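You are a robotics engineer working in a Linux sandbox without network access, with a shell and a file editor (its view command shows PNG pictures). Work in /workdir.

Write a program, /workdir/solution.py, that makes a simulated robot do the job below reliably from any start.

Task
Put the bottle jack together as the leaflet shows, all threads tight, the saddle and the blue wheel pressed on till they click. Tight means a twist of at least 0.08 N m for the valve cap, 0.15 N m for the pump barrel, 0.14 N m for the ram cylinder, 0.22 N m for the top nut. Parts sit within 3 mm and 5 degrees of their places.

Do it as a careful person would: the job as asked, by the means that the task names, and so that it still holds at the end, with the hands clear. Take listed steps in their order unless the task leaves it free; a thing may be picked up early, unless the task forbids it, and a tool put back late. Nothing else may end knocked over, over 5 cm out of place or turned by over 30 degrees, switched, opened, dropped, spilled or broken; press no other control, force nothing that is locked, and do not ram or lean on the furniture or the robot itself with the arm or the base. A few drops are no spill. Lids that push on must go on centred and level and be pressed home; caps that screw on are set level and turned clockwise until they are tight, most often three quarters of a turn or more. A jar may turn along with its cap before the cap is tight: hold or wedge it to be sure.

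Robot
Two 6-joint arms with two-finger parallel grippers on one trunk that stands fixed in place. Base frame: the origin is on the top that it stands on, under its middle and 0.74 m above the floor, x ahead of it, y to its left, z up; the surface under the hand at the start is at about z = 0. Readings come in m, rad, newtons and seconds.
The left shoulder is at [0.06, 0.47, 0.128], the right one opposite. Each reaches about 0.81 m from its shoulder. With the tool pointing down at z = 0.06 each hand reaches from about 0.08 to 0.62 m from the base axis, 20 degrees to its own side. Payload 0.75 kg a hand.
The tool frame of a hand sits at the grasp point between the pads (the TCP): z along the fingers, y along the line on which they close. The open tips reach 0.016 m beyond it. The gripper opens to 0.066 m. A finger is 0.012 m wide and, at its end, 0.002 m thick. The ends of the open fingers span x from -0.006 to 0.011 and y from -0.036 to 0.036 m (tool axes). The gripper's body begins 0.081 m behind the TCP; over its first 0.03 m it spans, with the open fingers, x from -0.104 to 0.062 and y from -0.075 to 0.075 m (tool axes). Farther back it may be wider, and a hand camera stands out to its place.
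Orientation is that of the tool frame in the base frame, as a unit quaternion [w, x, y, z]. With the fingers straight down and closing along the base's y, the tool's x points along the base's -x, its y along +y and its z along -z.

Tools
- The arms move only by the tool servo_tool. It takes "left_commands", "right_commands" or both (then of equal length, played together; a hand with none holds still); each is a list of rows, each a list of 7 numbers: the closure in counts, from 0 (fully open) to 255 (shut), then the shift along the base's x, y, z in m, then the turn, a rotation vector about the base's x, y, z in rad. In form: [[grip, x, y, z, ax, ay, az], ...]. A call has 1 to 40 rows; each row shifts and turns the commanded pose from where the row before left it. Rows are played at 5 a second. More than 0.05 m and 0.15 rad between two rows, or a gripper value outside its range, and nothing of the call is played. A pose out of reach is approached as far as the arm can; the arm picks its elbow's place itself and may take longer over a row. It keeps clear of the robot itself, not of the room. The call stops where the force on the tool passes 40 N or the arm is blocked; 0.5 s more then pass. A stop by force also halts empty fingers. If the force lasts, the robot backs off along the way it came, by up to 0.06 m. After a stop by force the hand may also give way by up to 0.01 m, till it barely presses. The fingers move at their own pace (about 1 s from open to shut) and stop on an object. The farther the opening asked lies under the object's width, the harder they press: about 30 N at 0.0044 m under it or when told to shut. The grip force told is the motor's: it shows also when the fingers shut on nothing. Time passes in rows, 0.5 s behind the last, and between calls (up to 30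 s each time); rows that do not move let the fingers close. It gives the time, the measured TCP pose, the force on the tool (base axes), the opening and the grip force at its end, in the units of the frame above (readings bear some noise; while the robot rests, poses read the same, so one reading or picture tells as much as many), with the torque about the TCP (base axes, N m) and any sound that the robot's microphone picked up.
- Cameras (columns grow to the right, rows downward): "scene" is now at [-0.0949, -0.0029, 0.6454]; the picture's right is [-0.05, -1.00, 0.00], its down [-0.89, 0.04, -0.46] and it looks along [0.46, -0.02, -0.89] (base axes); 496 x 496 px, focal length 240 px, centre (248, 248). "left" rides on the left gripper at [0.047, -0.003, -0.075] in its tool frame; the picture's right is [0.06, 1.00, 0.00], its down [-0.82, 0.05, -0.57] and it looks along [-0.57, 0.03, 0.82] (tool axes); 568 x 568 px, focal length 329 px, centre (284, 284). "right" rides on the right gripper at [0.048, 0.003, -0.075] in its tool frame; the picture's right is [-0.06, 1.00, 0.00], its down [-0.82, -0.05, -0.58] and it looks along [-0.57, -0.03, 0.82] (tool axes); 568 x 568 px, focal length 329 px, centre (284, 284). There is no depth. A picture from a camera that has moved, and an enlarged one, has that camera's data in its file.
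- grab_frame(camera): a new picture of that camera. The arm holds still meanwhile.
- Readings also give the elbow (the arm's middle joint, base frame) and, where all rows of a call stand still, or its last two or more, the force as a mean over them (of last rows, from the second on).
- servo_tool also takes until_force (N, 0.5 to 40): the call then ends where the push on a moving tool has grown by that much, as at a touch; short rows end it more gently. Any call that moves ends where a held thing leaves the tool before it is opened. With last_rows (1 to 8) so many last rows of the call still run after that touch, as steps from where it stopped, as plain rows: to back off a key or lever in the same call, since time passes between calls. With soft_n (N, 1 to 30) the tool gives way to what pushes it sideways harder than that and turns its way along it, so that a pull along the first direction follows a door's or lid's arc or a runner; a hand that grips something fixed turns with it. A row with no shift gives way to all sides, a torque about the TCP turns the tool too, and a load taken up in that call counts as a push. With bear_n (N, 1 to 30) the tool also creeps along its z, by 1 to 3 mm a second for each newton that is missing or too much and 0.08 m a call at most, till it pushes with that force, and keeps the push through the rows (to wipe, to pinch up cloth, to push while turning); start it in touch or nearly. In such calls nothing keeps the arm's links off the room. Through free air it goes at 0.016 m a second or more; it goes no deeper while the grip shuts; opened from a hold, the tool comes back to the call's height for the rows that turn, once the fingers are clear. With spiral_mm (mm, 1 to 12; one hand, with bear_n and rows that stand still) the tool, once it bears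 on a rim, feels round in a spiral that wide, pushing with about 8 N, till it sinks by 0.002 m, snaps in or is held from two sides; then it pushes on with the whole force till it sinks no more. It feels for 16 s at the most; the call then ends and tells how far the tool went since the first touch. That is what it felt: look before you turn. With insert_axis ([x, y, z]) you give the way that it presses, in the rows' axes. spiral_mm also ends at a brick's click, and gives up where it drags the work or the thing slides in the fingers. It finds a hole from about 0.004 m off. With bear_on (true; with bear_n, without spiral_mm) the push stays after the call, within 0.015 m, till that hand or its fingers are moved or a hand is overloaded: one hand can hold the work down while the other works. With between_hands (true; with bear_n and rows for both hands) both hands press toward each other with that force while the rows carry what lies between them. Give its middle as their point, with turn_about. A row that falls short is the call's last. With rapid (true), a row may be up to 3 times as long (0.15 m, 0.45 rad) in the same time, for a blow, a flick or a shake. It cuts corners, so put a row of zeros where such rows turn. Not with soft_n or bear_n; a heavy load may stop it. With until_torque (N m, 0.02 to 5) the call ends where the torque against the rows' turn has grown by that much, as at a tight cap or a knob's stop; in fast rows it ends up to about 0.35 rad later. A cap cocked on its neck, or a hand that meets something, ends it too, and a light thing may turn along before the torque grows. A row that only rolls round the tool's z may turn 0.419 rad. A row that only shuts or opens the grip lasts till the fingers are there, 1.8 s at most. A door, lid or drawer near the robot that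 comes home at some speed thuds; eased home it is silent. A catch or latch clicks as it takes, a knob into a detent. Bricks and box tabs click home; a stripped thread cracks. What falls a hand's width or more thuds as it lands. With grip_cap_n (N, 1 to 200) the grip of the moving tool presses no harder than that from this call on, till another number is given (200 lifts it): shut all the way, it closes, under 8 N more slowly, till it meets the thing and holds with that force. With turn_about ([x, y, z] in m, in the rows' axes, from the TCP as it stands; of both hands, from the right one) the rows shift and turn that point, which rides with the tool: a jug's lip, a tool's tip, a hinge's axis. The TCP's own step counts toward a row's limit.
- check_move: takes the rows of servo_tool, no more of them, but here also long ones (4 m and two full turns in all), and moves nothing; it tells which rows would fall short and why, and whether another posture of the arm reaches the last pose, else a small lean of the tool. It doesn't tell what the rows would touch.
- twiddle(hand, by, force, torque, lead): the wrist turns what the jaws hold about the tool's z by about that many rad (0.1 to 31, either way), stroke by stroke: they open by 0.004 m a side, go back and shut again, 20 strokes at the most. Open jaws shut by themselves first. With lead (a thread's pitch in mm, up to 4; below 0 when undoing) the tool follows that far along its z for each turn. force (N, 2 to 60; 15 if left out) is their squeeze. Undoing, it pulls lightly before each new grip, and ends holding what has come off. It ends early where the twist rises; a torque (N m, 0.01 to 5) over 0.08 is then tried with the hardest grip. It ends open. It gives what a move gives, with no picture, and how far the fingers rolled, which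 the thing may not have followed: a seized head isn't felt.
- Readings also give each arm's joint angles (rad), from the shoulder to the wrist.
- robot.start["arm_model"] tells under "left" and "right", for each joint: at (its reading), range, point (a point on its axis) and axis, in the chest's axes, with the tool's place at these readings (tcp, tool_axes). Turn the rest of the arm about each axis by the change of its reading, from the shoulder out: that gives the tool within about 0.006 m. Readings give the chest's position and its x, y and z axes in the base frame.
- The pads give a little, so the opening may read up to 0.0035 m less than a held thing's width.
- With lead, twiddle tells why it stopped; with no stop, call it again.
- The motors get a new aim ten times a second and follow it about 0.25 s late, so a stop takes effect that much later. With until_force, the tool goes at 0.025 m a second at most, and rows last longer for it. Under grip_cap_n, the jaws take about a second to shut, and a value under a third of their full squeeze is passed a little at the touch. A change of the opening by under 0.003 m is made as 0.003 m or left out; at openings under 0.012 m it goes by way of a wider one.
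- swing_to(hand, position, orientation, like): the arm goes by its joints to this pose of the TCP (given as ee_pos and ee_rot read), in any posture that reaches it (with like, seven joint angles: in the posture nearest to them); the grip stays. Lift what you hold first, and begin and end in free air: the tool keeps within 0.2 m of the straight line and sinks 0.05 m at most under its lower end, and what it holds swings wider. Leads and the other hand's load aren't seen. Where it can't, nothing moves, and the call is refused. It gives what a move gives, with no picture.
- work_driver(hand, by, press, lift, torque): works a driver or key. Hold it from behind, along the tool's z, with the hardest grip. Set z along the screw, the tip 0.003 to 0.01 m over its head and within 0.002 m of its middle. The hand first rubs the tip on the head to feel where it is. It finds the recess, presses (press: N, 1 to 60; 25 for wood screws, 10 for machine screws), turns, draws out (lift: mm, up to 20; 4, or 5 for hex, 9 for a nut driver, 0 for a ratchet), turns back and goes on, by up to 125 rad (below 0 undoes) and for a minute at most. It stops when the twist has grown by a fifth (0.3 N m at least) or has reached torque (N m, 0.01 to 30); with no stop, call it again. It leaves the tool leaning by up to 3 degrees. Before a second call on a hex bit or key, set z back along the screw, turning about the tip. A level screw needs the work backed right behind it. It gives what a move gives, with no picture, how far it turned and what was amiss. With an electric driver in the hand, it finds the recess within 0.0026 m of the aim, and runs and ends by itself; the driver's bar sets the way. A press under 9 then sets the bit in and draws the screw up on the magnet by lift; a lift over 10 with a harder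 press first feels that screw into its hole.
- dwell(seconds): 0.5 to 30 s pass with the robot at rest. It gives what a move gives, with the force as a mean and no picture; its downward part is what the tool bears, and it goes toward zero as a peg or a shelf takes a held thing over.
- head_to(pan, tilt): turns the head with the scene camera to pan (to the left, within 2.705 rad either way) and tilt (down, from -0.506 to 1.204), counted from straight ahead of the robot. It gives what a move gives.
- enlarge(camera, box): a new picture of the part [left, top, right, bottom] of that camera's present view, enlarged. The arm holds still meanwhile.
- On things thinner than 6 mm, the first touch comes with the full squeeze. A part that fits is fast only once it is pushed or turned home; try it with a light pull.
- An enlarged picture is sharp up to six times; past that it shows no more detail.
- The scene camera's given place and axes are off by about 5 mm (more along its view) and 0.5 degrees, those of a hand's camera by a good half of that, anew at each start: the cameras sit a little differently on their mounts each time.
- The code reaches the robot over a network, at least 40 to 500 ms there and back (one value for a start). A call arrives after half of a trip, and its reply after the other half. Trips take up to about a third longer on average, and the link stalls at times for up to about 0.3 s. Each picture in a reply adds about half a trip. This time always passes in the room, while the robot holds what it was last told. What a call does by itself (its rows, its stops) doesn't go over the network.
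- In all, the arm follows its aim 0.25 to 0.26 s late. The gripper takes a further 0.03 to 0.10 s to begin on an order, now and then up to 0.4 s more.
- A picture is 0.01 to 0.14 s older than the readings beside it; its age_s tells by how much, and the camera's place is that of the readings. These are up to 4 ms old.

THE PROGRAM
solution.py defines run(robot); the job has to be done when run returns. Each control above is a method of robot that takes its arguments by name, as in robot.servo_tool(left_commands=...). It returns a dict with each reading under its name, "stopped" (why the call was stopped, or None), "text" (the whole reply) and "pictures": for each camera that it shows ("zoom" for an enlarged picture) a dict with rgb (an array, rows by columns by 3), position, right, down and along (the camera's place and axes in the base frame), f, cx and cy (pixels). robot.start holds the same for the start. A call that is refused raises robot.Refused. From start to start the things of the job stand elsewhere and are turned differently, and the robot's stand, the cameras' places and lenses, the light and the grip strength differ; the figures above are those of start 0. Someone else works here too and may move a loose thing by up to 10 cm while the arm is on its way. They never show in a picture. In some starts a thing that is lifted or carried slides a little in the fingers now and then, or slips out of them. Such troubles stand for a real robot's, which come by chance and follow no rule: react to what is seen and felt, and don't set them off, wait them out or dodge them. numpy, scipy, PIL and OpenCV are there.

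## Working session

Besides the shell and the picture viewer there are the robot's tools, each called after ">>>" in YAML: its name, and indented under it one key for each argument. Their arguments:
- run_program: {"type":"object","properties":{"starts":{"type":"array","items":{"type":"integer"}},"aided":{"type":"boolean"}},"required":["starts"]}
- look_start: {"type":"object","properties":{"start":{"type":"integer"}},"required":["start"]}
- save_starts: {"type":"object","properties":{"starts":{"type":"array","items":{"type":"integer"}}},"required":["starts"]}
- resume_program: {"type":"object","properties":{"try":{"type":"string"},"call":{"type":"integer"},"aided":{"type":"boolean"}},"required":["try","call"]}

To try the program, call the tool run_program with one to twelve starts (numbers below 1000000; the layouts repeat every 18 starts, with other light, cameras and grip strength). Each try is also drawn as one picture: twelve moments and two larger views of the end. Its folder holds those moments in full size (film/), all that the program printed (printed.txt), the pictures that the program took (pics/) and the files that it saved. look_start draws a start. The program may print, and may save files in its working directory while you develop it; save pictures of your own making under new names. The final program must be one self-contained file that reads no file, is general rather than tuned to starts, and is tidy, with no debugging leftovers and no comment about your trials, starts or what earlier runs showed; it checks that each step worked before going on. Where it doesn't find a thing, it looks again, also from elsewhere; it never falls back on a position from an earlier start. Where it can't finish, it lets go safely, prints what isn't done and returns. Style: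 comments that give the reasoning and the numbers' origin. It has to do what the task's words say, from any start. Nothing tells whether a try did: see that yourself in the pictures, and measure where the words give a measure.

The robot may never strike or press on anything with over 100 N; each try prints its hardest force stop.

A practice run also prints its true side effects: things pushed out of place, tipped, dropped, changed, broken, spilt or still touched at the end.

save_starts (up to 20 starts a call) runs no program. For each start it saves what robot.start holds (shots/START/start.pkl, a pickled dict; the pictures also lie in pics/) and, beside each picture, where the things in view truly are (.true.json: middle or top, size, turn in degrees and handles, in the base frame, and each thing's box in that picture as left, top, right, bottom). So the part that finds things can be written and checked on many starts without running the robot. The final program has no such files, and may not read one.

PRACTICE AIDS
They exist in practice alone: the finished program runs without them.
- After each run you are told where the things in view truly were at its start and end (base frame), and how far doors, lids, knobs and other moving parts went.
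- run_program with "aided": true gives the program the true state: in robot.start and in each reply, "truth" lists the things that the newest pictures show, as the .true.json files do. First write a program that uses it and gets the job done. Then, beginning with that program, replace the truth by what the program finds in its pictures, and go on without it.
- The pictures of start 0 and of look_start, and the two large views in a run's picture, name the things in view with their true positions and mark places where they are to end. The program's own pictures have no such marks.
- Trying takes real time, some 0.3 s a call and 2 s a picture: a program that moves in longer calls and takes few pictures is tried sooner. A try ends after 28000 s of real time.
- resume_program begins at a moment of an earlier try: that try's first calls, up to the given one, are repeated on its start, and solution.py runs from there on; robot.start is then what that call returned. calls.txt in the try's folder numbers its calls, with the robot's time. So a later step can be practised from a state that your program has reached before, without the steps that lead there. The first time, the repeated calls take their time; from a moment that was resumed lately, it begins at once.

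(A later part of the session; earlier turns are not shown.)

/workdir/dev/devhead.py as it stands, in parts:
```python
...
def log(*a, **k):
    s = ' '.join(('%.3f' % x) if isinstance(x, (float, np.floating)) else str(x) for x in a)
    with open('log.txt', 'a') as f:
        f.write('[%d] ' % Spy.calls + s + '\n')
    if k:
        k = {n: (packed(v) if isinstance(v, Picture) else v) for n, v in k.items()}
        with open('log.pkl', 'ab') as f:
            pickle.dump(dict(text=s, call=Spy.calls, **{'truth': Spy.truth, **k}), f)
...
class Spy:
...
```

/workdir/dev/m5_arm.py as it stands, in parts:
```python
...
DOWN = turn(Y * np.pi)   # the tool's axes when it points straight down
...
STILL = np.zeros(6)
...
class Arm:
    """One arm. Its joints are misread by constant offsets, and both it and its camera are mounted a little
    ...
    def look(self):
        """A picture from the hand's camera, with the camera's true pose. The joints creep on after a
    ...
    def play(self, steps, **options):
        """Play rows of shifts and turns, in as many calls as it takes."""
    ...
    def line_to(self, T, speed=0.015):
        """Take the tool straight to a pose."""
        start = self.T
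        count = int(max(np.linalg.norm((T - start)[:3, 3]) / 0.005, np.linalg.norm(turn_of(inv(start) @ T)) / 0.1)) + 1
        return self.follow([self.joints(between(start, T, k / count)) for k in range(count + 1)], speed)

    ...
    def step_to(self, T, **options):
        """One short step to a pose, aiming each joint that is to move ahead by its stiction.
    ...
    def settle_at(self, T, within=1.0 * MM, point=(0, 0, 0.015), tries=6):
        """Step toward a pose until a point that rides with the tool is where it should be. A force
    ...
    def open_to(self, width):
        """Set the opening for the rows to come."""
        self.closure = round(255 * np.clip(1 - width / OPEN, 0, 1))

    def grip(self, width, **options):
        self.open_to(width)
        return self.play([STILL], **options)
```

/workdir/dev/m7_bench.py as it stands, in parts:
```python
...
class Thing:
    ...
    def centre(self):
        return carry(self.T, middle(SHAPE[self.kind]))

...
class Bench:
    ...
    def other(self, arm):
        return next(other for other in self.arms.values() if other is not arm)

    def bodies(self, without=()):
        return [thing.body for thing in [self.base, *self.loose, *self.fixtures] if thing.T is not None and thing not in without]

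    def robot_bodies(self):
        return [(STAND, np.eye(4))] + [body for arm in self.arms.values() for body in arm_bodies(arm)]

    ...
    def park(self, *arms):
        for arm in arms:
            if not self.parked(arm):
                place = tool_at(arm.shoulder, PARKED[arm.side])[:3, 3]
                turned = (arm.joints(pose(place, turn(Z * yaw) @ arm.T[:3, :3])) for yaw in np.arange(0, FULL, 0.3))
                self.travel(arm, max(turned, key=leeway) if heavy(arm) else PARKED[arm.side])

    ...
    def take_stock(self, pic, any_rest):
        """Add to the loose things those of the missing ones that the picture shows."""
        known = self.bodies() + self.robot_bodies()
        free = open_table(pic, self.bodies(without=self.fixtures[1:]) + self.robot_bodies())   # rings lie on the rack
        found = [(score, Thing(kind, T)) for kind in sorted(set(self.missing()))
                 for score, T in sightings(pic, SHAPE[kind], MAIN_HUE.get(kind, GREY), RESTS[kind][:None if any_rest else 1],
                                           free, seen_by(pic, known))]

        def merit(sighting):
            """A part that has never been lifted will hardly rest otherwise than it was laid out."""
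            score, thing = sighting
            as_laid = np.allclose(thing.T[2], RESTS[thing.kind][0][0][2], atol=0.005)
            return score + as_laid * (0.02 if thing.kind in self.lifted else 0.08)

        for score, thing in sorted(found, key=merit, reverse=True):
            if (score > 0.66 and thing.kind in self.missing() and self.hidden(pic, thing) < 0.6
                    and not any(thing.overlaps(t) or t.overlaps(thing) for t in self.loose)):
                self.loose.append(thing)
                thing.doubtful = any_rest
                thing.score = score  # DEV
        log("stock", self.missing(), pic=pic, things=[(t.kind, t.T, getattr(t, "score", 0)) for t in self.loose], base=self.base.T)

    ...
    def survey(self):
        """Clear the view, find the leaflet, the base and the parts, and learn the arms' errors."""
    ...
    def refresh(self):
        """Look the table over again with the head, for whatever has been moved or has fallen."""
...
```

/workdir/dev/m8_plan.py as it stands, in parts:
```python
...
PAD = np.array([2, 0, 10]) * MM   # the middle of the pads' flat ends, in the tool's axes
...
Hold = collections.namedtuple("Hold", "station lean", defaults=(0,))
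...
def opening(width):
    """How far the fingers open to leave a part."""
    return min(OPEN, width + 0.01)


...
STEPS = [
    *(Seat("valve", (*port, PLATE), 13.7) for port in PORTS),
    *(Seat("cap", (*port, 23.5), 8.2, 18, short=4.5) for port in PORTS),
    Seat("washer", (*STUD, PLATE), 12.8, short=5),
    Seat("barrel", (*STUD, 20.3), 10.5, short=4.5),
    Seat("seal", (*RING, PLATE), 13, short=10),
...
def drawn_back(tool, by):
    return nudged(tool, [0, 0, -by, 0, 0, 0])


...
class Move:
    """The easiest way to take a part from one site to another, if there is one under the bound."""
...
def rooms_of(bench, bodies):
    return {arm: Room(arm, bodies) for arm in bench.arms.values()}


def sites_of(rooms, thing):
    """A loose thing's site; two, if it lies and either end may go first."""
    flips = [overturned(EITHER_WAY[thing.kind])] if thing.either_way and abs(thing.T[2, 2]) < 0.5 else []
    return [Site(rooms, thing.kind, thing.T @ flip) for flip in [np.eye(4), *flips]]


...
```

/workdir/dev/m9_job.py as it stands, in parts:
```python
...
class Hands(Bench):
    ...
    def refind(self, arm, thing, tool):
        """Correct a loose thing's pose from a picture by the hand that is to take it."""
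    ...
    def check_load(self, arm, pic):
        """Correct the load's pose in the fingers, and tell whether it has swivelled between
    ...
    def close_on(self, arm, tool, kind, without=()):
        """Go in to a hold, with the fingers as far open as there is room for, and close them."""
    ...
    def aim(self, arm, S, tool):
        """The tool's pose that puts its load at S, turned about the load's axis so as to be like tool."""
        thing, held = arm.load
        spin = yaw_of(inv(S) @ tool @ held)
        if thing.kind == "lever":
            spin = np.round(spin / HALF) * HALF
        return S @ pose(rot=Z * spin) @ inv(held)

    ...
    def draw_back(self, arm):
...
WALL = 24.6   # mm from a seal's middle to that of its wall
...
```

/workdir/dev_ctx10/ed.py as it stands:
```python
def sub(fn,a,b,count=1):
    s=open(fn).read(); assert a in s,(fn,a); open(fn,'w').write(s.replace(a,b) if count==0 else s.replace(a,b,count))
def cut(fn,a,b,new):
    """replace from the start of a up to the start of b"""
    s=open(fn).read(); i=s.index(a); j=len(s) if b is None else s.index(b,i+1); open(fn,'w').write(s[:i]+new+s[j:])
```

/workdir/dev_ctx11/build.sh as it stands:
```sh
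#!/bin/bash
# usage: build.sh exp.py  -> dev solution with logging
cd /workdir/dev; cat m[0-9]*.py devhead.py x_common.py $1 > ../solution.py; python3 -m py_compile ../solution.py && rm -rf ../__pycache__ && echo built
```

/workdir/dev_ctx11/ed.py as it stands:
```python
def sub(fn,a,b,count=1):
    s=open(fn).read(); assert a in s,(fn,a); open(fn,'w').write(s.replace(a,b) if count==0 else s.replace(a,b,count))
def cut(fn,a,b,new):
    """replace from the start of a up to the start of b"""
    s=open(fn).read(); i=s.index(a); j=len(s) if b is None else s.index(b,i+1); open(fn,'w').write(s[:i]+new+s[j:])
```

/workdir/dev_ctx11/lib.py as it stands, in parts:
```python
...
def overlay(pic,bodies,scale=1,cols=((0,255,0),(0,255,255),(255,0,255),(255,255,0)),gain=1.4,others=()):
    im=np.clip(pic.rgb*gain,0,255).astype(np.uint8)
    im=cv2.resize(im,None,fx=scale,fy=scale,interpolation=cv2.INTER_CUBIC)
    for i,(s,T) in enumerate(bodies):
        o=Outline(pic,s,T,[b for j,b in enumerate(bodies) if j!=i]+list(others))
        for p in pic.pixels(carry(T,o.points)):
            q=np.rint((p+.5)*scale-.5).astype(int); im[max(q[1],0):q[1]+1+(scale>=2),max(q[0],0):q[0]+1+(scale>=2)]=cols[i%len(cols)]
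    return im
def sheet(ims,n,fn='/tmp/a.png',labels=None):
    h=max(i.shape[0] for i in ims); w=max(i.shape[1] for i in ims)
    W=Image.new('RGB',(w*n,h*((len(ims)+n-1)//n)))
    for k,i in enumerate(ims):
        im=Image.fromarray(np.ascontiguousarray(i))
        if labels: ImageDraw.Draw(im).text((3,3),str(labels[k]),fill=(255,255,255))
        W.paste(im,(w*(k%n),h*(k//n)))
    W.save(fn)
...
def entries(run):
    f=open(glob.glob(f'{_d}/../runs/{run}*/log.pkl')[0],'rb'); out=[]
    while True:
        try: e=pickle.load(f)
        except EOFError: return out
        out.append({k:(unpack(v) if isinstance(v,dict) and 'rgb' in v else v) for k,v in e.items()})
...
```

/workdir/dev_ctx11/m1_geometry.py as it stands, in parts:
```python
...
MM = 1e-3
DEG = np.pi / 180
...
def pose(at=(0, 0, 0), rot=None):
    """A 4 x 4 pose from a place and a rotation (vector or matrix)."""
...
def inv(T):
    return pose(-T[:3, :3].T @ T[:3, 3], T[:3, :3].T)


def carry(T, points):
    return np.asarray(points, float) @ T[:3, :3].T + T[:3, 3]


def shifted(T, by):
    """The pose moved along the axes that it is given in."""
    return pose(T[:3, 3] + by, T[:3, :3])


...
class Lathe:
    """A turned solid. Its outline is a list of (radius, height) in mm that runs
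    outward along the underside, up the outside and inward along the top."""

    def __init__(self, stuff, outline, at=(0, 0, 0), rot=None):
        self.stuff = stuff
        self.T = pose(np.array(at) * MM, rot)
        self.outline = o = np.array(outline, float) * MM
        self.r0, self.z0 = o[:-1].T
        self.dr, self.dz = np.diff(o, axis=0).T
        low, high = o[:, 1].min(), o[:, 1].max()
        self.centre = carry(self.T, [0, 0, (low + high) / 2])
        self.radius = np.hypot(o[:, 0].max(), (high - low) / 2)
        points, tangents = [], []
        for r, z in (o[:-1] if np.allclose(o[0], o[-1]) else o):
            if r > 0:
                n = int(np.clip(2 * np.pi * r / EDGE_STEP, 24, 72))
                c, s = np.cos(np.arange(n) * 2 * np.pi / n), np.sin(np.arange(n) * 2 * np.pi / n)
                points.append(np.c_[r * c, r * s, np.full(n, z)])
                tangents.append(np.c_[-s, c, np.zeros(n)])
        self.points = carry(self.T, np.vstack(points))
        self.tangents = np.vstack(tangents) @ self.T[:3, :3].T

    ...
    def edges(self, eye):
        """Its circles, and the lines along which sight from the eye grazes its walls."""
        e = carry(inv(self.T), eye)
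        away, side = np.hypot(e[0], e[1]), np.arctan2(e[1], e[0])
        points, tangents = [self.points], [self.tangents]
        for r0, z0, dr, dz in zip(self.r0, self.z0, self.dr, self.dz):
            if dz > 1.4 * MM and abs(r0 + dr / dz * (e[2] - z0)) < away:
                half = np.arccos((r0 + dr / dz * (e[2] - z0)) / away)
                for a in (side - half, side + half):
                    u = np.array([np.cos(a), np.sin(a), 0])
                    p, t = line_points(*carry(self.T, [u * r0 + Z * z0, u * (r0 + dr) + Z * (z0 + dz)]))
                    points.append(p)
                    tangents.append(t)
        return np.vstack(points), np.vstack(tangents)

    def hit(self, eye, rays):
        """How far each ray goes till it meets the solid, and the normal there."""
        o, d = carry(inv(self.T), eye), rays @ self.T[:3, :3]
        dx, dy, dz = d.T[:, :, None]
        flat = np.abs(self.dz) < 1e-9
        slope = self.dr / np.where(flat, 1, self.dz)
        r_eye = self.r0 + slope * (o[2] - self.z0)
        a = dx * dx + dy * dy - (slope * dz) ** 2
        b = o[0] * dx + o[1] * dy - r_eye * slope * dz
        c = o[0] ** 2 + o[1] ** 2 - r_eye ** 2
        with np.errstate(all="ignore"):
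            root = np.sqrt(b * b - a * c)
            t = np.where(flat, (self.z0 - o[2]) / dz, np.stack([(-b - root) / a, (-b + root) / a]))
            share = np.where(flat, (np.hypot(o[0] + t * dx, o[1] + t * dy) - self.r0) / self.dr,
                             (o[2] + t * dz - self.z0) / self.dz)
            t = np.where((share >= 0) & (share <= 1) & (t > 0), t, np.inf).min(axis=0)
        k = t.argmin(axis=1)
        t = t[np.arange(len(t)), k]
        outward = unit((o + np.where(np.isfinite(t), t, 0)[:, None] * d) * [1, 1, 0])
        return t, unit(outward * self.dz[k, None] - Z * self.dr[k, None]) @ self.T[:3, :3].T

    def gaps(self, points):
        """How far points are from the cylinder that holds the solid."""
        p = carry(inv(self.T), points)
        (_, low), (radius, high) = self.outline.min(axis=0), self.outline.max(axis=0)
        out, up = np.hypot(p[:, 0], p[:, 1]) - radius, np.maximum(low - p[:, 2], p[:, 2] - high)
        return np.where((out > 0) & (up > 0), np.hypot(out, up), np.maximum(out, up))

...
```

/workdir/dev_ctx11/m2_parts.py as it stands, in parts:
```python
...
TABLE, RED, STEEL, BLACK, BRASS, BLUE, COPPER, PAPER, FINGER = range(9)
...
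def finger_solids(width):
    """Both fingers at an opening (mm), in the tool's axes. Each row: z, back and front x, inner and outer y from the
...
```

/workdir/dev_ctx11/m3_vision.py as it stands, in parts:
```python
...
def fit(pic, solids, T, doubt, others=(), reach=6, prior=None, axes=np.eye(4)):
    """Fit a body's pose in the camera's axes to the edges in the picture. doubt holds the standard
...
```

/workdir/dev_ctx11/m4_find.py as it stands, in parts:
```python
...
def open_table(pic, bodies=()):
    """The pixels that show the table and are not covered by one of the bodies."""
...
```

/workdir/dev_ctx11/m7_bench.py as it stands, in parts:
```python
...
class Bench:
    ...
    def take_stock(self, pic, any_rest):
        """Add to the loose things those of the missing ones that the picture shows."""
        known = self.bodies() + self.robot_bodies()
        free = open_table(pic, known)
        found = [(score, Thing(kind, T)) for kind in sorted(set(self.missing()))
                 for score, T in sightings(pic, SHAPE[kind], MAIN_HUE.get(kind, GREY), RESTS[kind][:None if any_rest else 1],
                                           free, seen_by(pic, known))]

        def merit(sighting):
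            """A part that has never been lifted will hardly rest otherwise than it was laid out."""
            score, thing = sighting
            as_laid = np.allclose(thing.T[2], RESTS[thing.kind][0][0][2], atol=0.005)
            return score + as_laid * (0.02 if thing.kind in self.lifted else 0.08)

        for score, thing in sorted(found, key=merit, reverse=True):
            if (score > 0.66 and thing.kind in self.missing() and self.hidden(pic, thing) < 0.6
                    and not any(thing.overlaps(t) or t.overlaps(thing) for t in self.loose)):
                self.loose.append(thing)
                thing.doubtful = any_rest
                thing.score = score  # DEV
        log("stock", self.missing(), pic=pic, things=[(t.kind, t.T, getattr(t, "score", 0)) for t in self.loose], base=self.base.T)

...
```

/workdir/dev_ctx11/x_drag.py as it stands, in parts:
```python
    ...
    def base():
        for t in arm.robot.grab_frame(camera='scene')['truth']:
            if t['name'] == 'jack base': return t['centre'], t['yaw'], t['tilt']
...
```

View /tmp/a.png

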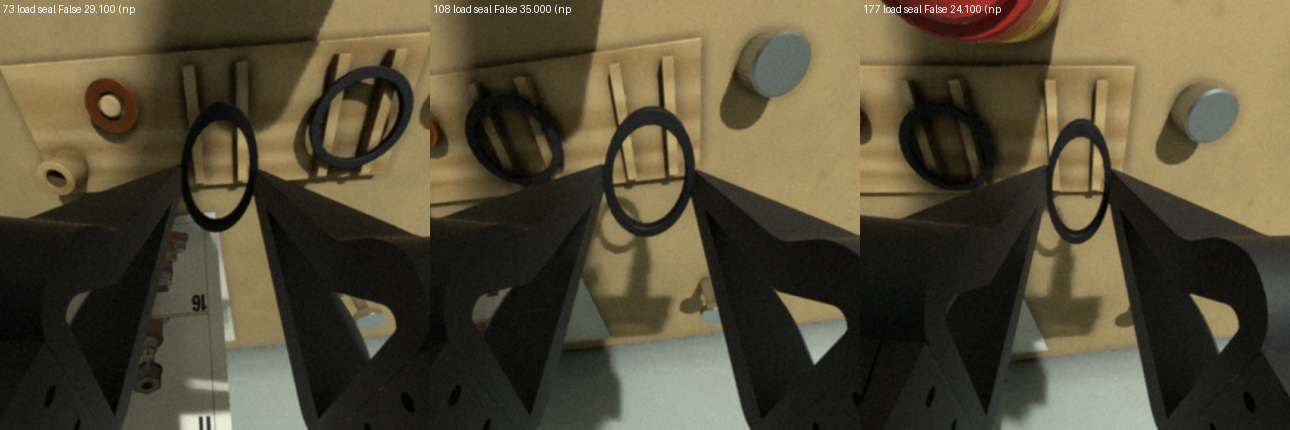

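```bash
cd /workdir/dev; sed -n 14,58p m1_geometry.py; cat > /tmp/e.py <<'E'
from ed import *
f='m1_geometry.py'
sub(f,'''    outward along the underside, up the outside and inward along the top."""''','''    outward along the underside, up the outside and inward along the top. rot may also squash it."""''')
sub(f,'''        self.T = pose(np.array(at) * MM, rot)
''','''        self.T = pose(np.array(at) * MM, rot)
        self.back = np.linalg.inv(self.T)
''')
sub(f,'e = carry(inv(self.T), eye)','e = carry(self.back, eye)')
sub(f,'o, d = carry(inv(self.T), eye), rays @ self.T[:3, :3]','o, d = carry(self.back, eye), rays @ self.back[:3, :3].T')
sub(f,'p = carry(inv(self.T), points)','p = carry(self.back, points)')
sub(f,'self.radius = np.hypot(o[:, 0].max(), (high - low) / 2)','self.radius = np.hypot(o[:, 0].max(), (high - low) / 2) * np.linalg.norm(self.T[:3, 0])')
E
python3 - < /tmp/e.py; cat > /tmp/t.py <<'E'
from lib import *
ims=[]
for run,cs in (('047_start100',(73,108,142,177)),('047_start103',(72,))):
  for e in entries(run):
    if e['call'] in cs and e['text'].startswith('load'):
        pic=e['pic']; held=e['held'].copy(); held[:3,:3]=DOWN; held[1,3]=0
        fing=[(finger_solids(round(e['width']/MM)),inv(e['mount']))]
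        res=[]
        for sx in (1,1.05,1.1,1.15,1.2,1.25,1.3):
            for dw in (0,1.5,3,4.5):
                sy=(e['width']/MM+dw)/54.5
                S=[Lathe(BLACK,[(22,.5),(27.25,.5),(27.25,4.5),(22,4.5),(22,.5)],rot=np.diag([sx,sy,1]))]
                T=prior=inv(e['mount'])@held
                for reach in (14,6,4): T,share,_=fit(pic,S,T,[3*MM,1*MM,2*MM,DEG,DEG,DEG],fing,reach,prior)
                res.append((share,sx,dw,((e['mount']@T-held)[:3,3]*1e3).round(1).tolist(),S,T))
        res.sort(key=lambda r:-r[0]); print(run,e['call'],e['width'],[(round(r[0],2),*r[1:4]) for r in res[:3]])
        ims.append(overlay(pic,[res[0][4:]],others=fing)[84:384,134:434])
sheet(ims,5)
E
export OMP_NUM_THREADS=1; python3 - < /tmp/t.py
```

```text
# ---------------------------------------------------------------- rigid motions

def turn(vector):
    """The rotation matrix of a rotation vector."""
    return cv2.Rodrigues(np.asarray(vector, float).reshape(3, 1))[0]


def turn_of(matrix):
    """The rotation vector of a rotation matrix."""
    return Rotation.from_matrix(matrix[:3, :3]).as_rotvec()


def pose(at=(0, 0, 0), rot=None):
    """A 4 x 4 pose from a place and a rotation (vector or matrix)."""
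    T = np.eye(4)
    T[:3, 3] = at
    if rot is not None:
        T[:3, :3] = rot if np.ndim(rot) == 2 else turn(rot)
    return T


def inv(T):
    return pose(-T[:3, :3].T @ T[:3, 3], T[:3, :3].T)


def carry(T, points):
    return np.asarray(points, float) @ T[:3, :3].T + T[:3, 3]


def shifted(T, by):
    """The pose moved along the axes that it is given in."""
    return pose(T[:3, 3] + by, T[:3, :3])


def nudged(T, step):
    """The pose moved by step[:3] and turned by step[3:], in its own axes."""
    return T @ pose(step[:3], step[3:])


def step_between(A, B):
    """The step that nudges A to B."""
    D = inv(A) @ B
    return np.r_[D[:3, 3], turn_of(D)]
047_start100 73 0.0291 [(np.float64(0.64), 1, 0, [2.2, -0.2, 1.7]), (np.float64(0.46), 1.05, 0, [1.3, -0.3, 0.5]), (np.float64(0.43), 1.15, 0, [-0.5, -0.3, -0.1])]
047_start100 108 0.035 [(np.float64(0.82), 1.05, 1.5, [-2.1, 0.1, 4.0]), (np.float64(0.76), 1, 0, [-0.2, -0.1, 0.7]), (np.float64(0.75), 1.1, 3, [-3.7, 0.3, 7.0])]
047_start100 142 0.0272 [(np.float64(0.68), 1, 1.5, [-4.3, 0.1, 1.8]), (np.float64(0.62), 1, 0, [-3.2, -0.2, -0.5]), (np.float64(0.43), 1.15, 0, [-0.6, -0.2, -0.2])]
047_start100 177 0.0241 [(np.float64(0.62), 1, 1.5, [-3.9, -0.0, 0.0]), (np.float64(0.58), 1, 0, [-2.6, -0.2, -2.4]), (np.float64(0.41), 1.15, 1.5, [-1.3, 0.1, 0.1])]
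047_start103 72 0.03 [(np.float64(0.83), 1.05, 3, [-3.5, 0.2, 4.4]), (np.float64(0.83), 1, 1.5, [-1.3, 0.1, 0.5]), (np.float64(0.83), 1, 0, [-0.1, -0.0, -1.8])]
```

View /tmp/a.png

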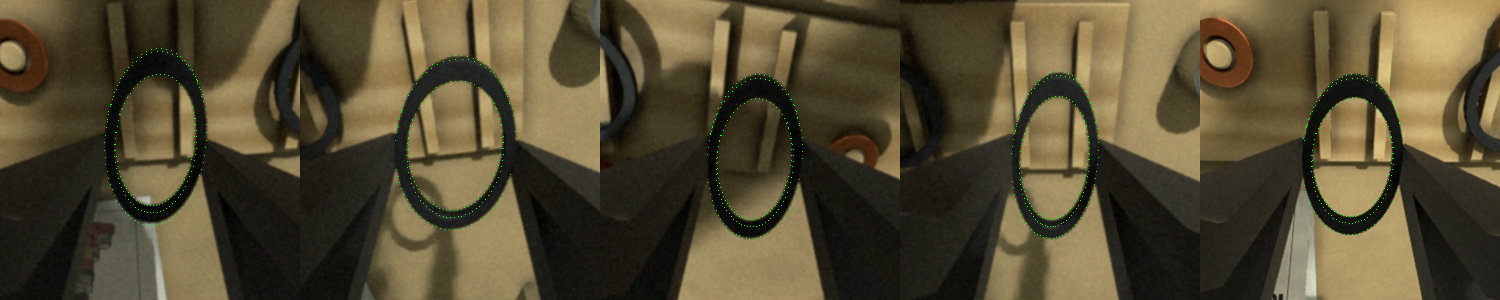

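```bash
cd /workdir; cp dev_ctx11/m[0-9]*.py dev_ctx11/devhead.py dev/; cd dev; cat > /tmp/e.py <<'E'
from ed import *
f='m7_bench.py'
sub(f,'''        free = open_table(pic, known)
''','''        free = open_table(pic, self.bodies(without=self.fixtures[1:]) + self.robot_bodies())   # rings lie on the rack
''')
E
python3 - < /tmp/e.py; cat > x_ring2.py <<'E'


def begin(job):
    global ways_to_hold
    job.survey()
    chance = np.random.default_rng(int(abs(job.base.T[0, 3]) * 1e7))
    variants = [(30, 3, 0), (30, 2, 4), (38, 2, 0), (38, 2, 4)]
    real = Arm.grip
    for k in np.concatenate([chance.permutation(4) for _ in range(3)]):
        cant, beyond, command = variants[k]
        c = cant * DEG
        def ways_to_hold(kind, T):
            return [(Hold(2.5 + beyond * np.cos(c), 0, side * (WALL + beyond * np.sin(c)), side * c), 0) for side in (1, -1)]
        try:
            thing = [t for t in job.loose if t.kind == "seal" and t.T[2, 3] > 0.01][0]
            rooms = rooms_of(job, job.bodies(without=[thing]))
            site = sites_of(rooms, thing)[0]
            move = Move(site, site)
            if move.cost == np.inf:
                log("NO MOVE", variants[k]); job.loose.remove(thing); job.loose.append(thing); continue
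            arm = move.arm
            arm.hold, arm.jolted = move.hold, False
            job.park(job.other(arm))
            arm.open_to(0.021)
            hold = inv(thing.T) @ move.take
            job.refind(arm, thing, move.take)
            tool = thing.T @ hold
            Arm.grip = lambda self, width, **o: real(self, command * MM if width == 0 else width, **o)
            job.close_on(arm, tool, "seal", [thing])
            Arm.grip = real
            w0 = arm.width
            job.loose.remove(thing)
            held = inv(arm.T) @ thing.T
            held = shifted(held, -Y * carry(held, carry(hold, PAD))[1])
            start = arm.T
            for h in (0.006, 0.013):
                arm.step_to(shifted(start, Z * h))
            arm.load = thing, held
            arm.line_to(shifted(start, Z * 0.12), speed=0.03)
            r = arm.play([STILL] * 40)
            arm.line_to(shifted(start, Z * 0.04), speed=0.03)
            job.check_load(arm, arm.look())
            near = min([t for t in Spy.truth if "seal" in t["name"]], key=lambda t: np.linalg.norm(np.array(t["centre"])[:2] - thing.centre[:2]))
            w1, f1 = arm.width, r[arm.side + "_grasp_force"]
            tool = job.aim(arm, thing.T, tool)
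            arm.line_to(shifted(tool, Z * 0.012), speed=0.012)
            arm.settle_at(shifted(tool, Z * 0.003), 1.5 * MM)
            arm.grip(opening(max(arm.width, 0.003)) if arm.width < 0.006 else arm.width + 0.0065)
            arm.load = None
            job.loose.append(thing)
            start = arm.T
            for by in (0.005, 0.014):
                arm.step_to(drawn_back(start, by))
            pic = arm.look()
            after = min([t for t in Spy.truth if "seal" in t["name"]], key=lambda t: np.linalg.norm(np.array(t["centre"])[:2] - thing.centre[:2]))
            log("TRIAL", variants[k], "w %.1f %.1f F %.0f" % (w0 * 1e3, w1 * 1e3, f1), "held z", round(near["centre"][2] * 1e3), "tilt", near["tilt"], "after z", round(after["centre"][2] * 1e3), "tilt", after["tilt"],
                pic=pic, held=held, mount=arm.mount, width=arm.width, w1=w1, hold=tuple(arm.hold))
            job.draw_back(arm)
        except (Trouble, IndexError) as t:
            Arm.grip = real
            log("TROUBLE", variants[k], t)
            for a in job.arms.values():
                a.load = None
            job.to_fit = list(STEPS[6:])
            job.refresh()
    job.to_fit = []
    return job
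E
./build.sh x_ring2.py
```

```text
built
```

>>> run_program:
  starts: [97,103,100,101,91,95,98,106,93,94]
  aided: true

```text
start 97: the program ran to its end; ended at 652 s after 412 calls; force stops 0; side effects: none; picture: runs/049_start97/film.png
truly, at the start (base frame, m): jack base middle [0.235, 0.009, 0.051], turned -90.0 degrees; copper washer middle [0.343, 0.158, 0.017], turned -91.0 degrees; return spring middle [0.441, -0.229, 0.01], turned -162.0 degrees; pump plunger middle [0.328, -0.07, 0.021], turned 6.0 degrees; tank seal middle [0.363, 0.296, 0.019], turned -91.0 degrees; tank seal middle [0.362, 0.216, 0.019], turned -91.0 degrees; jack ram middle [0.393, -0.21, 0.073], turned -112.0 degrees; oil tank middle [0.473, 0.281, 0.045], turned -148.0 degrees; pump lever middle [0.36, 0.039, 0.009], turned 16.0 degrees; pivot pin middle [0.327, -0.153, 0.01], turned 114.0 degrees; jack handle middle [0.075, -0.26, 0.011], turned -167.0 degrees; valve cap middle [0.17, 0.351, 0.013], turned 36.0 degrees; valve cap middle [0.254, 0.422, 0.013], turned -14.0 degrees; pump barrel middle [0.105, -0.063, 0.013], turned 46.0 degrees; ram cylinder middle [0.189, 0.236, 0.015], turned -14.0 degrees; top nut middle [0.076, 0.251, 0.013], turned -72.0 degrees
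truly, at the end (base frame, m): jack base middle [0.235, 0.009, 0.051], turned -90.0 degrees; check valve middle [0.208, -0.243, 0.012], turned -177.0 degrees; copper washer middle [0.341, 0.159, 0.017], turned -90.0 degrees; pump plunger middle [0.328, -0.07, 0.021], turned 6.0 degrees; tank seal middle [0.359, 0.293, 0.019], turned -89.0 degrees; tank seal middle [0.358, 0.213, 0.019], turned -93.0 degrees; jack ram middle [0.393, -0.21, 0.073], turned -112.0 degrees; oil tank middle [0.473, 0.281, 0.045], turned -148.0 degrees; pump lever middle [0.36, 0.039, 0.009], turned 16.0 degrees; pivot pin middle [0.327, -0.153, 0.01], turned 114.0 degrees; jack handle middle [0.075, -0.26, 0.011], turned -167.0 degrees; valve cap middle [0.17, 0.351, 0.013], turned 36.0 degrees; valve cap middle [0.254, 0.422, 0.013], turned -14.0 degrees; pump barrel middle [0.105, -0.063, 0.013], turned 46.0 degrees; ram cylinder middle [0.189, 0.236, 0.015], turned -14.0 degrees; top nut middle [0.076, 0.251, 0.013], turned -72.0 degrees
The jack is put together.

start 103: the program ran to its end; ended at 659 s after 400 calls; force stops 0; side effects: none; picture: runs/049_start103/film.png
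truly, at the start (base frame, m): jack base middle [0.331, 0.073, 0.051], turned -1.0 degrees; check valve middle [0.403, -0.019, 0.012], turned -26.0 degrees; copper washer middle [0.458, 0.224, 0.017], turned -89.0 degrees; return spring middle [0.251, -0.034, 0.01], turned -46.0 degrees; pump plunger middle [0.395, 0.21, 0.021], turned 41.0 degrees; tank seal middle [0.473, 0.363, 0.019], turned -89.0 degrees; tank seal middle [0.475, 0.283, 0.019], turned -89.0 degrees; jack ram middle [0.385, -0.143, 0.073], turned -71.0 degrees; oil tank middle [0.181, 0.094, 0.045], turned -148.0 degrees; pump lever middle [0.295, -0.173, 0.009], turned -141.0 degrees; pivot pin middle [0.404, -0.296, 0.01], turned 144.0 degrees; jack handle middle [0.492, -0.215, 0.011], turned 92.0 degrees; valve cap middle [0.291, 0.328, 0.013], turned -133.0 degrees; valve cap middle [0.134, 0.344, 0.013], turned -80.0 degrees; pump barrel middle [0.073, -0.065, 0.013], turned 173.0 degrees; ram cylinder middle [0.495, 0.077, 0.015], turned 70.0 degrees
truly, at the end (base frame, m): jack base middle [0.331, 0.073, 0.051], turned -1.0 degrees; check valve middle [0.403, -0.019, 0.012], turned -26.0 degrees; copper washer middle [0.455, 0.225, 0.017], turned -89.0 degrees; return spring middle [0.251, -0.034, 0.01], turned -46.0 degrees; pump plunger middle [0.395, 0.21, 0.021], turned 41.0 degrees; tank seal middle [0.466, 0.36, 0.019], turned -112.0 degrees; tank seal middle [0.468, 0.278, 0.019], turned -90.0 degrees; jack ram middle [0.385, -0.143, 0.073], turned -71.0 degrees; oil tank middle [0.181, 0.094, 0.045], turned -148.0 degrees; pump lever middle [0.295, -0.173, 0.009], turned -141.0 degrees; pivot pin middle [0.404, -0.296, 0.01], turned 144.0 degrees; jack handle middle [0.492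, -0.215, 0.011], turned 92.0 degrees; valve cap middle [0.291, 0.328, 0.013], turned -133.0 degrees; valve cap middle [0.134, 0.344, 0.013], turned -80.0 degrees; pump barrel middle [0.073, -0.065, 0.013], turned 173.0 degrees; ram cylinder middle [0.495, 0.077, 0.015], turned 70.0 degrees
The jack is put together.

start 100: the program ran to its end; ended at 609 s after 395 calls; force stops 0; side effects: none; picture: runs/049_start100/film.png
truly, at the start (base frame, m): jack base middle [0.282, 0.088, 0.051], turned 32.0 degrees; copper washer middle [0.452, 0.219, 0.017], turned -90.0 degrees; return spring middle [0.213, -0.245, 0.01], turned -139.0 degrees; pump plunger middle [0.642, 0.386, 0.021], turned 15.0 degrees; tank seal middle [0.47, 0.357, 0.019], turned -90.0 degrees; tank seal middle [0.47, 0.277, 0.019], turned -90.0 degrees; jack ram middle [0.445, -0.23, 0.073], turned -123.0 degrees; oil tank middle [0.377, 0.337, 0.045], turned 79.0 degrees; pump lever middle [0.21, -0.128, 0.009], turned 154.0 degrees; pivot pin middle [0.298, -0.219, 0.01], turned -110.0 degrees; jack handle middle [0.459, -0.4, 0.011], turned 118.0 degrees; valve cap middle [0.144, 0.274, 0.013], turned 131.0 degrees; valve cap middle [0.457, 0.429, 0.013], turned -9.0 degrees; pump barrel middle [0.119, 0.129, 0.013], turned 139.0 degrees; ram cylinder middle [0.404, -0.041, 0.015], turned 22.0 degrees; top nut middle [0.288, 0.439, 0.013], turned 8.0 degrees
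truly, at the end (base frame, m): jack base middle [0.282, 0.088, 0.051], turned 32.0 degrees; copper washer middle [0.452, 0.2, 0.017], turned -90.0 degrees; return spring middle [0.213, -0.245, 0.01], turned -139.0 degrees; pump plunger middle [0.642, 0.386, 0.021], turned 15.0 degrees; tank seal middle [0.466, 0.333, 0.019], turned -97.0 degrees; tank seal middle [0.491, 0.393, 0.007], turned 126.0 degrees; jack ram middle [0.445, -0.23, 0.073], turned -123.0 degrees; oil tank middle [0.377, 0.337, 0.045], turned 79.0 degrees; pump lever middle [0.21, -0.128, 0.009], turned 154.0 degrees; pivot pin middle [0.298, -0.219, 0.01], turned -110.0 degrees; jack handle middle [0.459, -0.4, 0.011], turned 118.0 degrees; valve cap middle [0.144, 0.274, 0.013], turned 131.0 degrees; valve cap middle [0.524, 0.462, 0.013], turned -18.0 degrees; pump barrel middle [0.119, 0.129, 0.013], turned 139.0 degrees; ram cylinder middle [0.404, -0.041, 0.015], turned 22.0 degrees; top nut middle [0.288, 0.439, 0.013], turned 8.0 degrees
The jack is put together.

start 101: the program ran to its end; ended at 628 s after 394 calls; force stops 0; side effects: none; picture: runs/049_start101/film.png
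truly, at the start (base frame, m): jack base middle [0.346, 0.018, 0.051], turned -93.0 degrees; check valve middle [0.441, -0.096, 0.012], turned -74.0 degrees; check valve middle [0.248, 0.071, 0.012], turned -131.0 degrees; copper washer middle [0.443, 0.172, 0.017], turned -90.0 degrees; return spring middle [0.453, -0.036, 0.01], turned -107.0 degrees; pump plunger middle [0.494, 0.042, 0.021], turned -60.0 degrees; tank seal middle [0.461, 0.31, 0.019], turned -90.0 degrees; tank seal middle [0.461, 0.23, 0.019], turned -90.0 degrees; jack ram middle [0.426, -0.158, 0.073], turned -120.0 degrees; oil tank middle [0.188, 0.01, 0.045], turned -52.0 degrees; pump lever middle [0.108, -0.283, 0.009], turned 34.0 degrees; pivot pin middle [0.322, -0.221, 0.01], turned 20.0 degrees; jack handle middle [0.424, -0.255, 0.011], turned -42.0 degrees; valve cap middle [0.381, 0.316, 0.013], turned 138.0 degrees; valve cap middle [0.343, 0.229, 0.013], turned 34.0 degrees; pump barrel middle [0.428, -0.362, 0.013], turned -70.0 degrees
truly, at the end (base frame, m): jack base middle [0.346, 0.018, 0.051], turned -93.0 degrees; copper washer middle [0.443, 0.172, 0.017], turned -90.0 degrees; return spring middle [0.453, -0.036, 0.01], turned -107.0 degrees; pump plunger middle [0.494, 0.042, 0.021], turned -60.0 degrees; tank seal middle [0.463, 0.306, 0.019], turned -96.0 degrees; tank seal middle [0.434, 0.233, 0.015], turned -79.0 degrees; jack ram middle [0.426, -0.158, 0.073], turned -120.0 degrees; oil tank middle [0.188, 0.01, 0.045], turned -52.0 degrees; pump lever middle [0.108, -0.283, 0.009], turned 34.0 degrees; pivot pin middle [0.322, -0.221, 0.01], turned 20.0 degrees; jack handle middle [0.424, -0.255, 0.011], turned -42.0 degrees; valve cap middle [0.381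, 0.316, 0.013], turned 138.0 degrees; valve cap middle [0.343, 0.229, 0.013], turned 34.0 degrees; pump barrel middle [0.428, -0.362, 0.013], turned -70.0 degrees; ram cylinder middle [0.082, 0.284, 0.015], turned 63.0 degrees; top nut middle [0.233, 0.27, 0.013], turned -102.0 degrees
The jack is put together.

start 91: the program ran to its end; ended at 580 s after 376 calls; force stops 0; side effects: none; picture: runs/049_start91/film.png
truly, at the start (base frame, m): jack base middle [0.19, -0.024, 0.051], turned 96.0 degrees; check valve middle [0.307, 0.163, 0.012], turned 97.0 degrees; copper washer middle [0.385, 0.112, 0.017], turned -98.0 degrees; return spring middle [0.384, -0.291, 0.01], turned 3.0 degrees; pump plunger middle [0.312, 0.041, 0.021], turned -65.0 degrees; tank seal middle [0.421, 0.246, 0.019], turned -98.0 degrees; tank seal middle [0.41, 0.167, 0.019], turned -98.0 degrees; jack ram middle [0.374, -0.226, 0.073], turned -73.0 degrees; oil tank middle [0.518, 0.218, 0.045], turned -39.0 degrees; pump lever middle [0.187, -0.329, 0.009], turned -3.0 degrees; pivot pin middle [0.519, -0.312, 0.01], turned 174.0 degrees; jack handle middle [0.38, -0.408, 0.011], turned -109.0 degrees; valve cap middle [0.236, 0.172, 0.013], turned -68.0 degrees; valve cap middle [0.235, 0.257, 0.013], turned 49.0 degrees; pump barrel middle [0.306, -0.064, 0.013], turned -119.0 degrees; ram cylinder middle [0.446, 0.366, 0.015], turned 14.0 degrees
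truly, at the end (base frame, m): jack base middle [0.19, -0.024, 0.051], turned 96.0 degrees; copper washer middle [0.383, 0.112, 0.017], turned -97.0 degrees; return spring middle [0.384, -0.291, 0.01], turned 3.0 degrees; pump plunger middle [0.312, 0.041, 0.021], turned -65.0 degrees; tank seal middle [0.405, 0.251, 0.019], turned -132.0 degrees; tank seal middle [0.404, 0.163, 0.019], turned -96.0 degrees; jack ram middle [0.374, -0.226, 0.073], turned -73.0 degrees; oil tank middle [0.518, 0.218, 0.045], turned -39.0 degrees; pump lever middle [0.187, -0.329, 0.009], turned -3.0 degrees; pivot pin middle [0.519, -0.312, 0.01], turned 174.0 degrees; jack handle middle [0.38, -0.408, 0.011], turned -109.0 degrees; valve cap middle [0.236, 0.172, 0.013], turned -68.0 degrees; valve cap middle [0.235, 0.257, 0.013], turned 49.0 degrees; pump barrel middle [0.306, -0.064, 0.013], turned -119.0 degrees; ram cylinder middle [0.446, 0.366, 0.015], turned 14.0 degrees; top nut middle [0.117, 0.315, 0.013], turned -79.0 degrees
The jack is put together.

start 95: the program ran to its end; ended at 607 s after 422 calls; force stops 0; side effects: none; picture: runs/049_start95/film.png
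truly, at the start (base frame, m): jack base middle [0.159, -0.023, 0.051], turned 139.0 degrees; check valve middle [0.28, -0.22, 0.012], turned -93.0 degrees; return spring middle [0.12, -0.236, 0.01], turned -45.0 degrees; pump plunger middle [0.339, 0.049, 0.021], turned 72.0 degrees; tank seal middle [0.42, 0.307, 0.019], turned -90.0 degrees; tank seal middle [0.42, 0.227, 0.019], turned -90.0 degrees; jack ram middle [0.423, -0.257, 0.073], turned -87.0 degrees; oil tank middle [0.409, 0.059, 0.045], turned -22.0 degrees; pump lever middle [0.312, -0.273, 0.009], turned 24.0 degrees; pivot pin middle [0.112, -0.298, 0.01], turned -85.0 degrees; jack handle middle [0.38, -0.395, 0.011], turned -161.0 degrees; valve cap middle [0.284, 0.167, 0.013], turned 159.0 degrees; valve cap middle [0.471, 0.435, 0.013], turned -178.0 degrees; pump barrel middle [0.326, -0.189, 0.013], turned 92.0 degrees; ram cylinder middle [0.349, -0.061, 0.015], turned -130.0 degrees; top nut middle [0.042, 0.182, 0.013], turned 19.0 degrees
truly, at the end (base frame, m): jack base middle [0.159, -0.023, 0.051], turned 139.0 degrees; check valve middle [0.28, -0.22, 0.012], turned -93.0 degrees; copper washer middle [0.4, 0.163, 0.017], turned -91.0 degrees; return spring middle [0.12, -0.236, 0.01], turned -45.0 degrees; pump plunger middle [0.339, 0.049, 0.021], turned 72.0 degrees; tank seal middle [0.416, 0.296, 0.019], turned -123.0 degrees; tank seal middle [0.413, 0.223, 0.019], turned -106.0 degrees; jack ram middle [0.423, -0.257, 0.073], turned -87.0 degrees; oil tank middle [0.409, 0.059, 0.045], turned -22.0 degrees; pump lever middle [0.312, -0.273, 0.009], turned 24.0 degrees; pivot pin middle [0.112, -0.298, 0.01], turned -85.0 degrees; jack handle middle [0.38, -0.395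, 0.011], turned -161.0 degrees; valve cap middle [0.284, 0.167, 0.013], turned 159.0 degrees; valve cap middle [0.471, 0.435, 0.013], turned -178.0 degrees; pump barrel middle [0.326, -0.189, 0.013], turned 92.0 degrees; ram cylinder middle [0.349, -0.061, 0.015], turned -130.0 degrees
The jack is put together.

start 98: the program ran to its end; ended at 544 s after 398 calls; force stops 0; side effects: none; picture: runs/049_start98/film.png
truly, at the start (base frame, m): jack base middle [0.232, 0.176, 0.051], turned -25.0 degrees; copper washer middle [0.411, 0.25, 0.017], turned -90.0 degrees; return spring middle [0.306, -0.182, 0.01], turned -114.0 degrees; pump plunger middle [0.244, 0.374, 0.021], turned 22.0 degrees; tank seal middle [0.428, 0.388, 0.019], turned -90.0 degrees; tank seal middle [0.428, 0.308, 0.019], turned -90.0 degrees; jack ram middle [0.346, -0.099, 0.073], turned -79.0 degrees; oil tank middle [0.373, 0.018, 0.045], turned 125.0 degrees; pump lever middle [0.155, -0.064, 0.009], turned -150.0 degrees; pivot pin middle [0.397, -0.07, 0.01], turned 3.0 degrees; jack handle middle [0.296, -0.292, 0.011], turned -143.0 degrees; valve cap middle [0.44, -0.008, 0.013], turned -85.0 degrees; valve cap middle [0.026, 0.189, 0.013], turned -56.0 degrees; pump barrel middle [0.16, -0.205, 0.013], turned -72.0 degrees; ram cylinder middle [0.539, 0.385, 0.015], turned 125.0 degrees; top nut middle [0.318, 0.407, 0.013], turned -159.0 degrees
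truly, at the end (base frame, m): jack base middle [0.232, 0.176, 0.051], turned -25.0 degrees; copper washer middle [0.411, 0.25, 0.017], turned -90.0 degrees; return spring middle [0.306, -0.182, 0.01], turned -114.0 degrees; pump plunger middle [0.244, 0.374, 0.021], turned 22.0 degrees; tank seal middle [0.421, 0.385, 0.019], turned -114.0 degrees; tank seal middle [0.423, 0.306, 0.019], turned -111.0 degrees; jack ram middle [0.346, -0.099, 0.073], turned -79.0 degrees; oil tank middle [0.373, 0.018, 0.045], turned 125.0 degrees; pump lever middle [0.155, -0.064, 0.009], turned -150.0 degrees; pivot pin middle [0.397, -0.07, 0.01], turned 3.0 degrees; jack handle middle [0.296, -0.292, 0.011], turned -143.0 degrees; valve cap middle [0.44, -0.008, 0.013], turned -85.0 degrees; valve cap middle [0.026, 0.189, 0.013], turned -56.0 degrees; pump barrel middle [0.16, -0.205, 0.013], turned -72.0 degrees; ram cylinder middle [0.539, 0.385, 0.015], turned 125.0 degrees; top nut middle [0.318, 0.407, 0.013], turned -159.0 degrees
The jack is put together.

start 106: the program ran to its end; ended at 559 s after 359 calls; force stops 0; side effects: none; picture: runs/049_start106/film.png
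truly, at the start (base frame, m): jack base middle [0.406, 0.014, 0.051], turned 22.0 degrees; check valve middle [0.437, -0.181, 0.012], turned -50.0 degrees; check valve middle [0.209, 0.262, 0.012], turned -27.0 degrees; copper washer middle [0.452, 0.169, 0.017], turned -90.0 degrees; return spring middle [0.292, -0.358, 0.01], turned -100.0 degrees; pump plunger middle [0.359, 0.137, 0.021], turned -60.0 degrees; tank seal middle [0.47, 0.307, 0.019], turned -90.0 degrees; tank seal middle [0.47, 0.227, 0.019], turned -90.0 degrees; jack ram middle [0.442, -0.237, 0.073], turned -65.0 degrees; oil tank middle [0.402, 0.441, 0.045], turned 175.0 degrees; pump lever middle [0.279, -0.17, 0.009], turned -71.0 degrees; pivot pin middle [0.101, -0.36, 0.01], turned 89.0 degrees; jack handle middle [0.473, -0.353, 0.011], turned -156.0 degrees; valve cap middle [0.284, 0.371, 0.013], turned -92.0 degrees; valve cap middle [0.287, 0.169, 0.013], turned -147.0 degrees; pump barrel middle [0.203, -0.02, 0.013], turned -141.0 degrees
truly, at the end (base frame, m): jack base middle [0.406, 0.014, 0.051], turned 22.0 degrees; check valve middle [0.437, -0.181, 0.012], turned -50.0 degrees; check valve middle [0.209, 0.262, 0.012], turned -27.0 degrees; copper washer middle [0.452, 0.169, 0.017], turned -90.0 degrees; return spring middle [0.292, -0.358, 0.01], turned -100.0 degrees; pump plunger middle [0.359, 0.137, 0.021], turned -60.0 degrees; tank seal middle [0.484, 0.396, 0.003], turned -114.0 degrees; tank seal middle [0.463, 0.223, 0.019], turned -90.0 degrees; jack ram middle [0.442, -0.237, 0.073], turned -65.0 degrees; oil tank middle [0.402, 0.441, 0.045], turned 175.0 degrees; pump lever middle [0.279, -0.17, 0.009], turned -71.0 degrees; pivot pin middle [0.101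, -0.36, 0.01], turned 89.0 degrees; jack handle middle [0.473, -0.353, 0.011], turned -156.0 degrees; valve cap middle [0.284, 0.371, 0.013], turned -92.0 degrees; valve cap middle [0.287, 0.169, 0.013], turned -147.0 degrees; pump barrel middle [0.203, -0.02, 0.013], turned -141.0 degrees
The jack is put together.

start 93: the program ran to its end; ended at 593 s after 383 calls; force stops 0; side effects: none; picture: runs/049_start93/film.png
truly, at the start (base frame, m): jack base middle [0.279, 0.058, 0.051], turned -90.0 degrees; check valve middle [0.366, 0.176, 0.012], turned -30.0 degrees; check valve middle [0.191, 0.435, 0.012], turned -42.0 degrees; copper washer middle [0.428, 0.322, 0.017], turned -96.0 degrees; return spring middle [0.36, -0.166, 0.01], turned -20.0 degrees; pump plunger middle [0.474, 0.128, 0.021], turned -127.0 degrees; tank seal middle [0.461, 0.458, 0.019], turned -96.0 degrees; tank seal middle [0.452, 0.378, 0.019], turned -96.0 degrees; jack ram middle [0.52, -0.152, 0.073], turned -67.0 degrees; oil tank middle [0.351, 0.475, 0.045], turned -175.0 degrees; pump lever middle [0.332, -0.095, 0.009], turned -26.0 degrees; pivot pin middle [0.462, 0.024, 0.01], turned 169.0 degrees; jack handle middle [0.338, -0.255, 0.011], turned 33.0 degrees; valve cap middle [0.312, 0.394, 0.013], turned 166.0 degrees; valve cap middle [0.265, 0.199, 0.013], turned 84.0 degrees; pump barrel middle [0.449, -0.07, 0.013], turned -138.0 degrees
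truly, at the end (base frame, m): jack base middle [0.279, 0.058, 0.051], turned -90.0 degrees; check valve middle [0.366, 0.176, 0.012], turned -30.0 degrees; check valve middle [0.191, 0.435, 0.012], turned -42.0 degrees; copper washer middle [0.427, 0.321, 0.017], turned -96.0 degrees; return spring middle [0.36, -0.166, 0.01], turned -20.0 degrees; pump plunger middle [0.474, 0.128, 0.021], turned -127.0 degrees; tank seal middle [0.463, 0.457, 0.019], turned -120.0 degrees; tank seal middle [0.457, 0.374, 0.019], turned -108.0 degrees; jack ram middle [0.52, -0.152, 0.073], turned -67.0 degrees; oil tank middle [0.351, 0.475, 0.045], turned -175.0 degrees; pump lever middle [0.332, -0.095, 0.009], turned -26.0 degrees; pivot pin middle [0.462, 0.024, 0.01], turned 169.0 degrees; jack handle middle [0.338, -0.255, 0.011], turned 33.0 degrees; valve cap middle [0.312, 0.394, 0.013], turned 166.0 degrees; valve cap middle [0.265, 0.199, 0.013], turned 84.0 degrees; pump barrel middle [0.449, -0.07, 0.013], turned -138.0 degrees
The jack is put together.

start 94: the program ran to its end; ended at 622 s after 409 calls; force stops 0; side effects: none; picture: runs/049_start94/film.png
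truly, at the start (base frame, m): jack base middle [0.335, 0.009, 0.051], turned -90.0 degrees; check valve middle [0.424, -0.074, 0.012], turned 31.0 degrees; copper washer middle [0.434, 0.185, 0.017], turned -88.0 degrees; return spring middle [0.249, 0.111, 0.01], turned 23.0 degrees; pump plunger middle [0.312, 0.158, 0.021], turned -134.0 degrees; tank seal middle [0.446, 0.324, 0.019], turned -88.0 degrees; tank seal middle [0.449, 0.244, 0.019], turned -88.0 degrees; jack ram middle [0.574, -0.246, 0.073], turned -87.0 degrees; oil tank middle [0.335, 0.387, 0.045], turned 43.0 degrees; pump lever middle [0.208, -0.072, 0.009], turned 162.0 degrees; pivot pin middle [0.436, -0.226, 0.01], turned -168.0 degrees; jack handle middle [0.289, -0.213, 0.011], turned 18.0 degrees; valve cap middle [0.305, 0.222, 0.013], turned -92.0 degrees; valve cap middle [0.255, 0.216, 0.013], turned -3.0 degrees; pump barrel middle [0.148, -0.221, 0.013], turned 62.0 degrees; ram cylinder middle [0.104, 0.283, 0.015], turned -167.0 degrees
truly, at the end (base frame, m): jack base middle [0.335, 0.009, 0.051], turned -90.0 degrees; copper washer middle [0.432, 0.18, 0.017], turned -89.0 degrees; return spring middle [0.249, 0.111, 0.01], turned 23.0 degrees; pump plunger middle [0.312, 0.158, 0.021], turned -134.0 degrees; tank seal middle [0.444, 0.316, 0.019], turned -110.0 degrees; tank seal middle [0.449, 0.238, 0.019], turned -98.0 degrees; jack ram middle [0.574, -0.246, 0.073], turned -87.0 degrees; oil tank middle [0.335, 0.387, 0.045], turned 43.0 degrees; pump lever middle [0.208, -0.072, 0.009], turned 162.0 degrees; pivot pin middle [0.436, -0.226, 0.01], turned -168.0 degrees; jack handle middle [0.289, -0.213, 0.011], turned 18.0 degrees; valve cap middle [0.305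, 0.222, 0.013], turned -92.0 degrees; valve cap middle [0.255, 0.216, 0.013], turned -3.0 degrees; pump barrel middle [0.148, -0.221, 0.013], turned 62.0 degrees; ram cylinder middle [0.104, 0.283, 0.015], turned -167.0 degrees; top nut middle [0.223, 0.007, 0.013], turned 51.0 degrees
The jack is put together.
```

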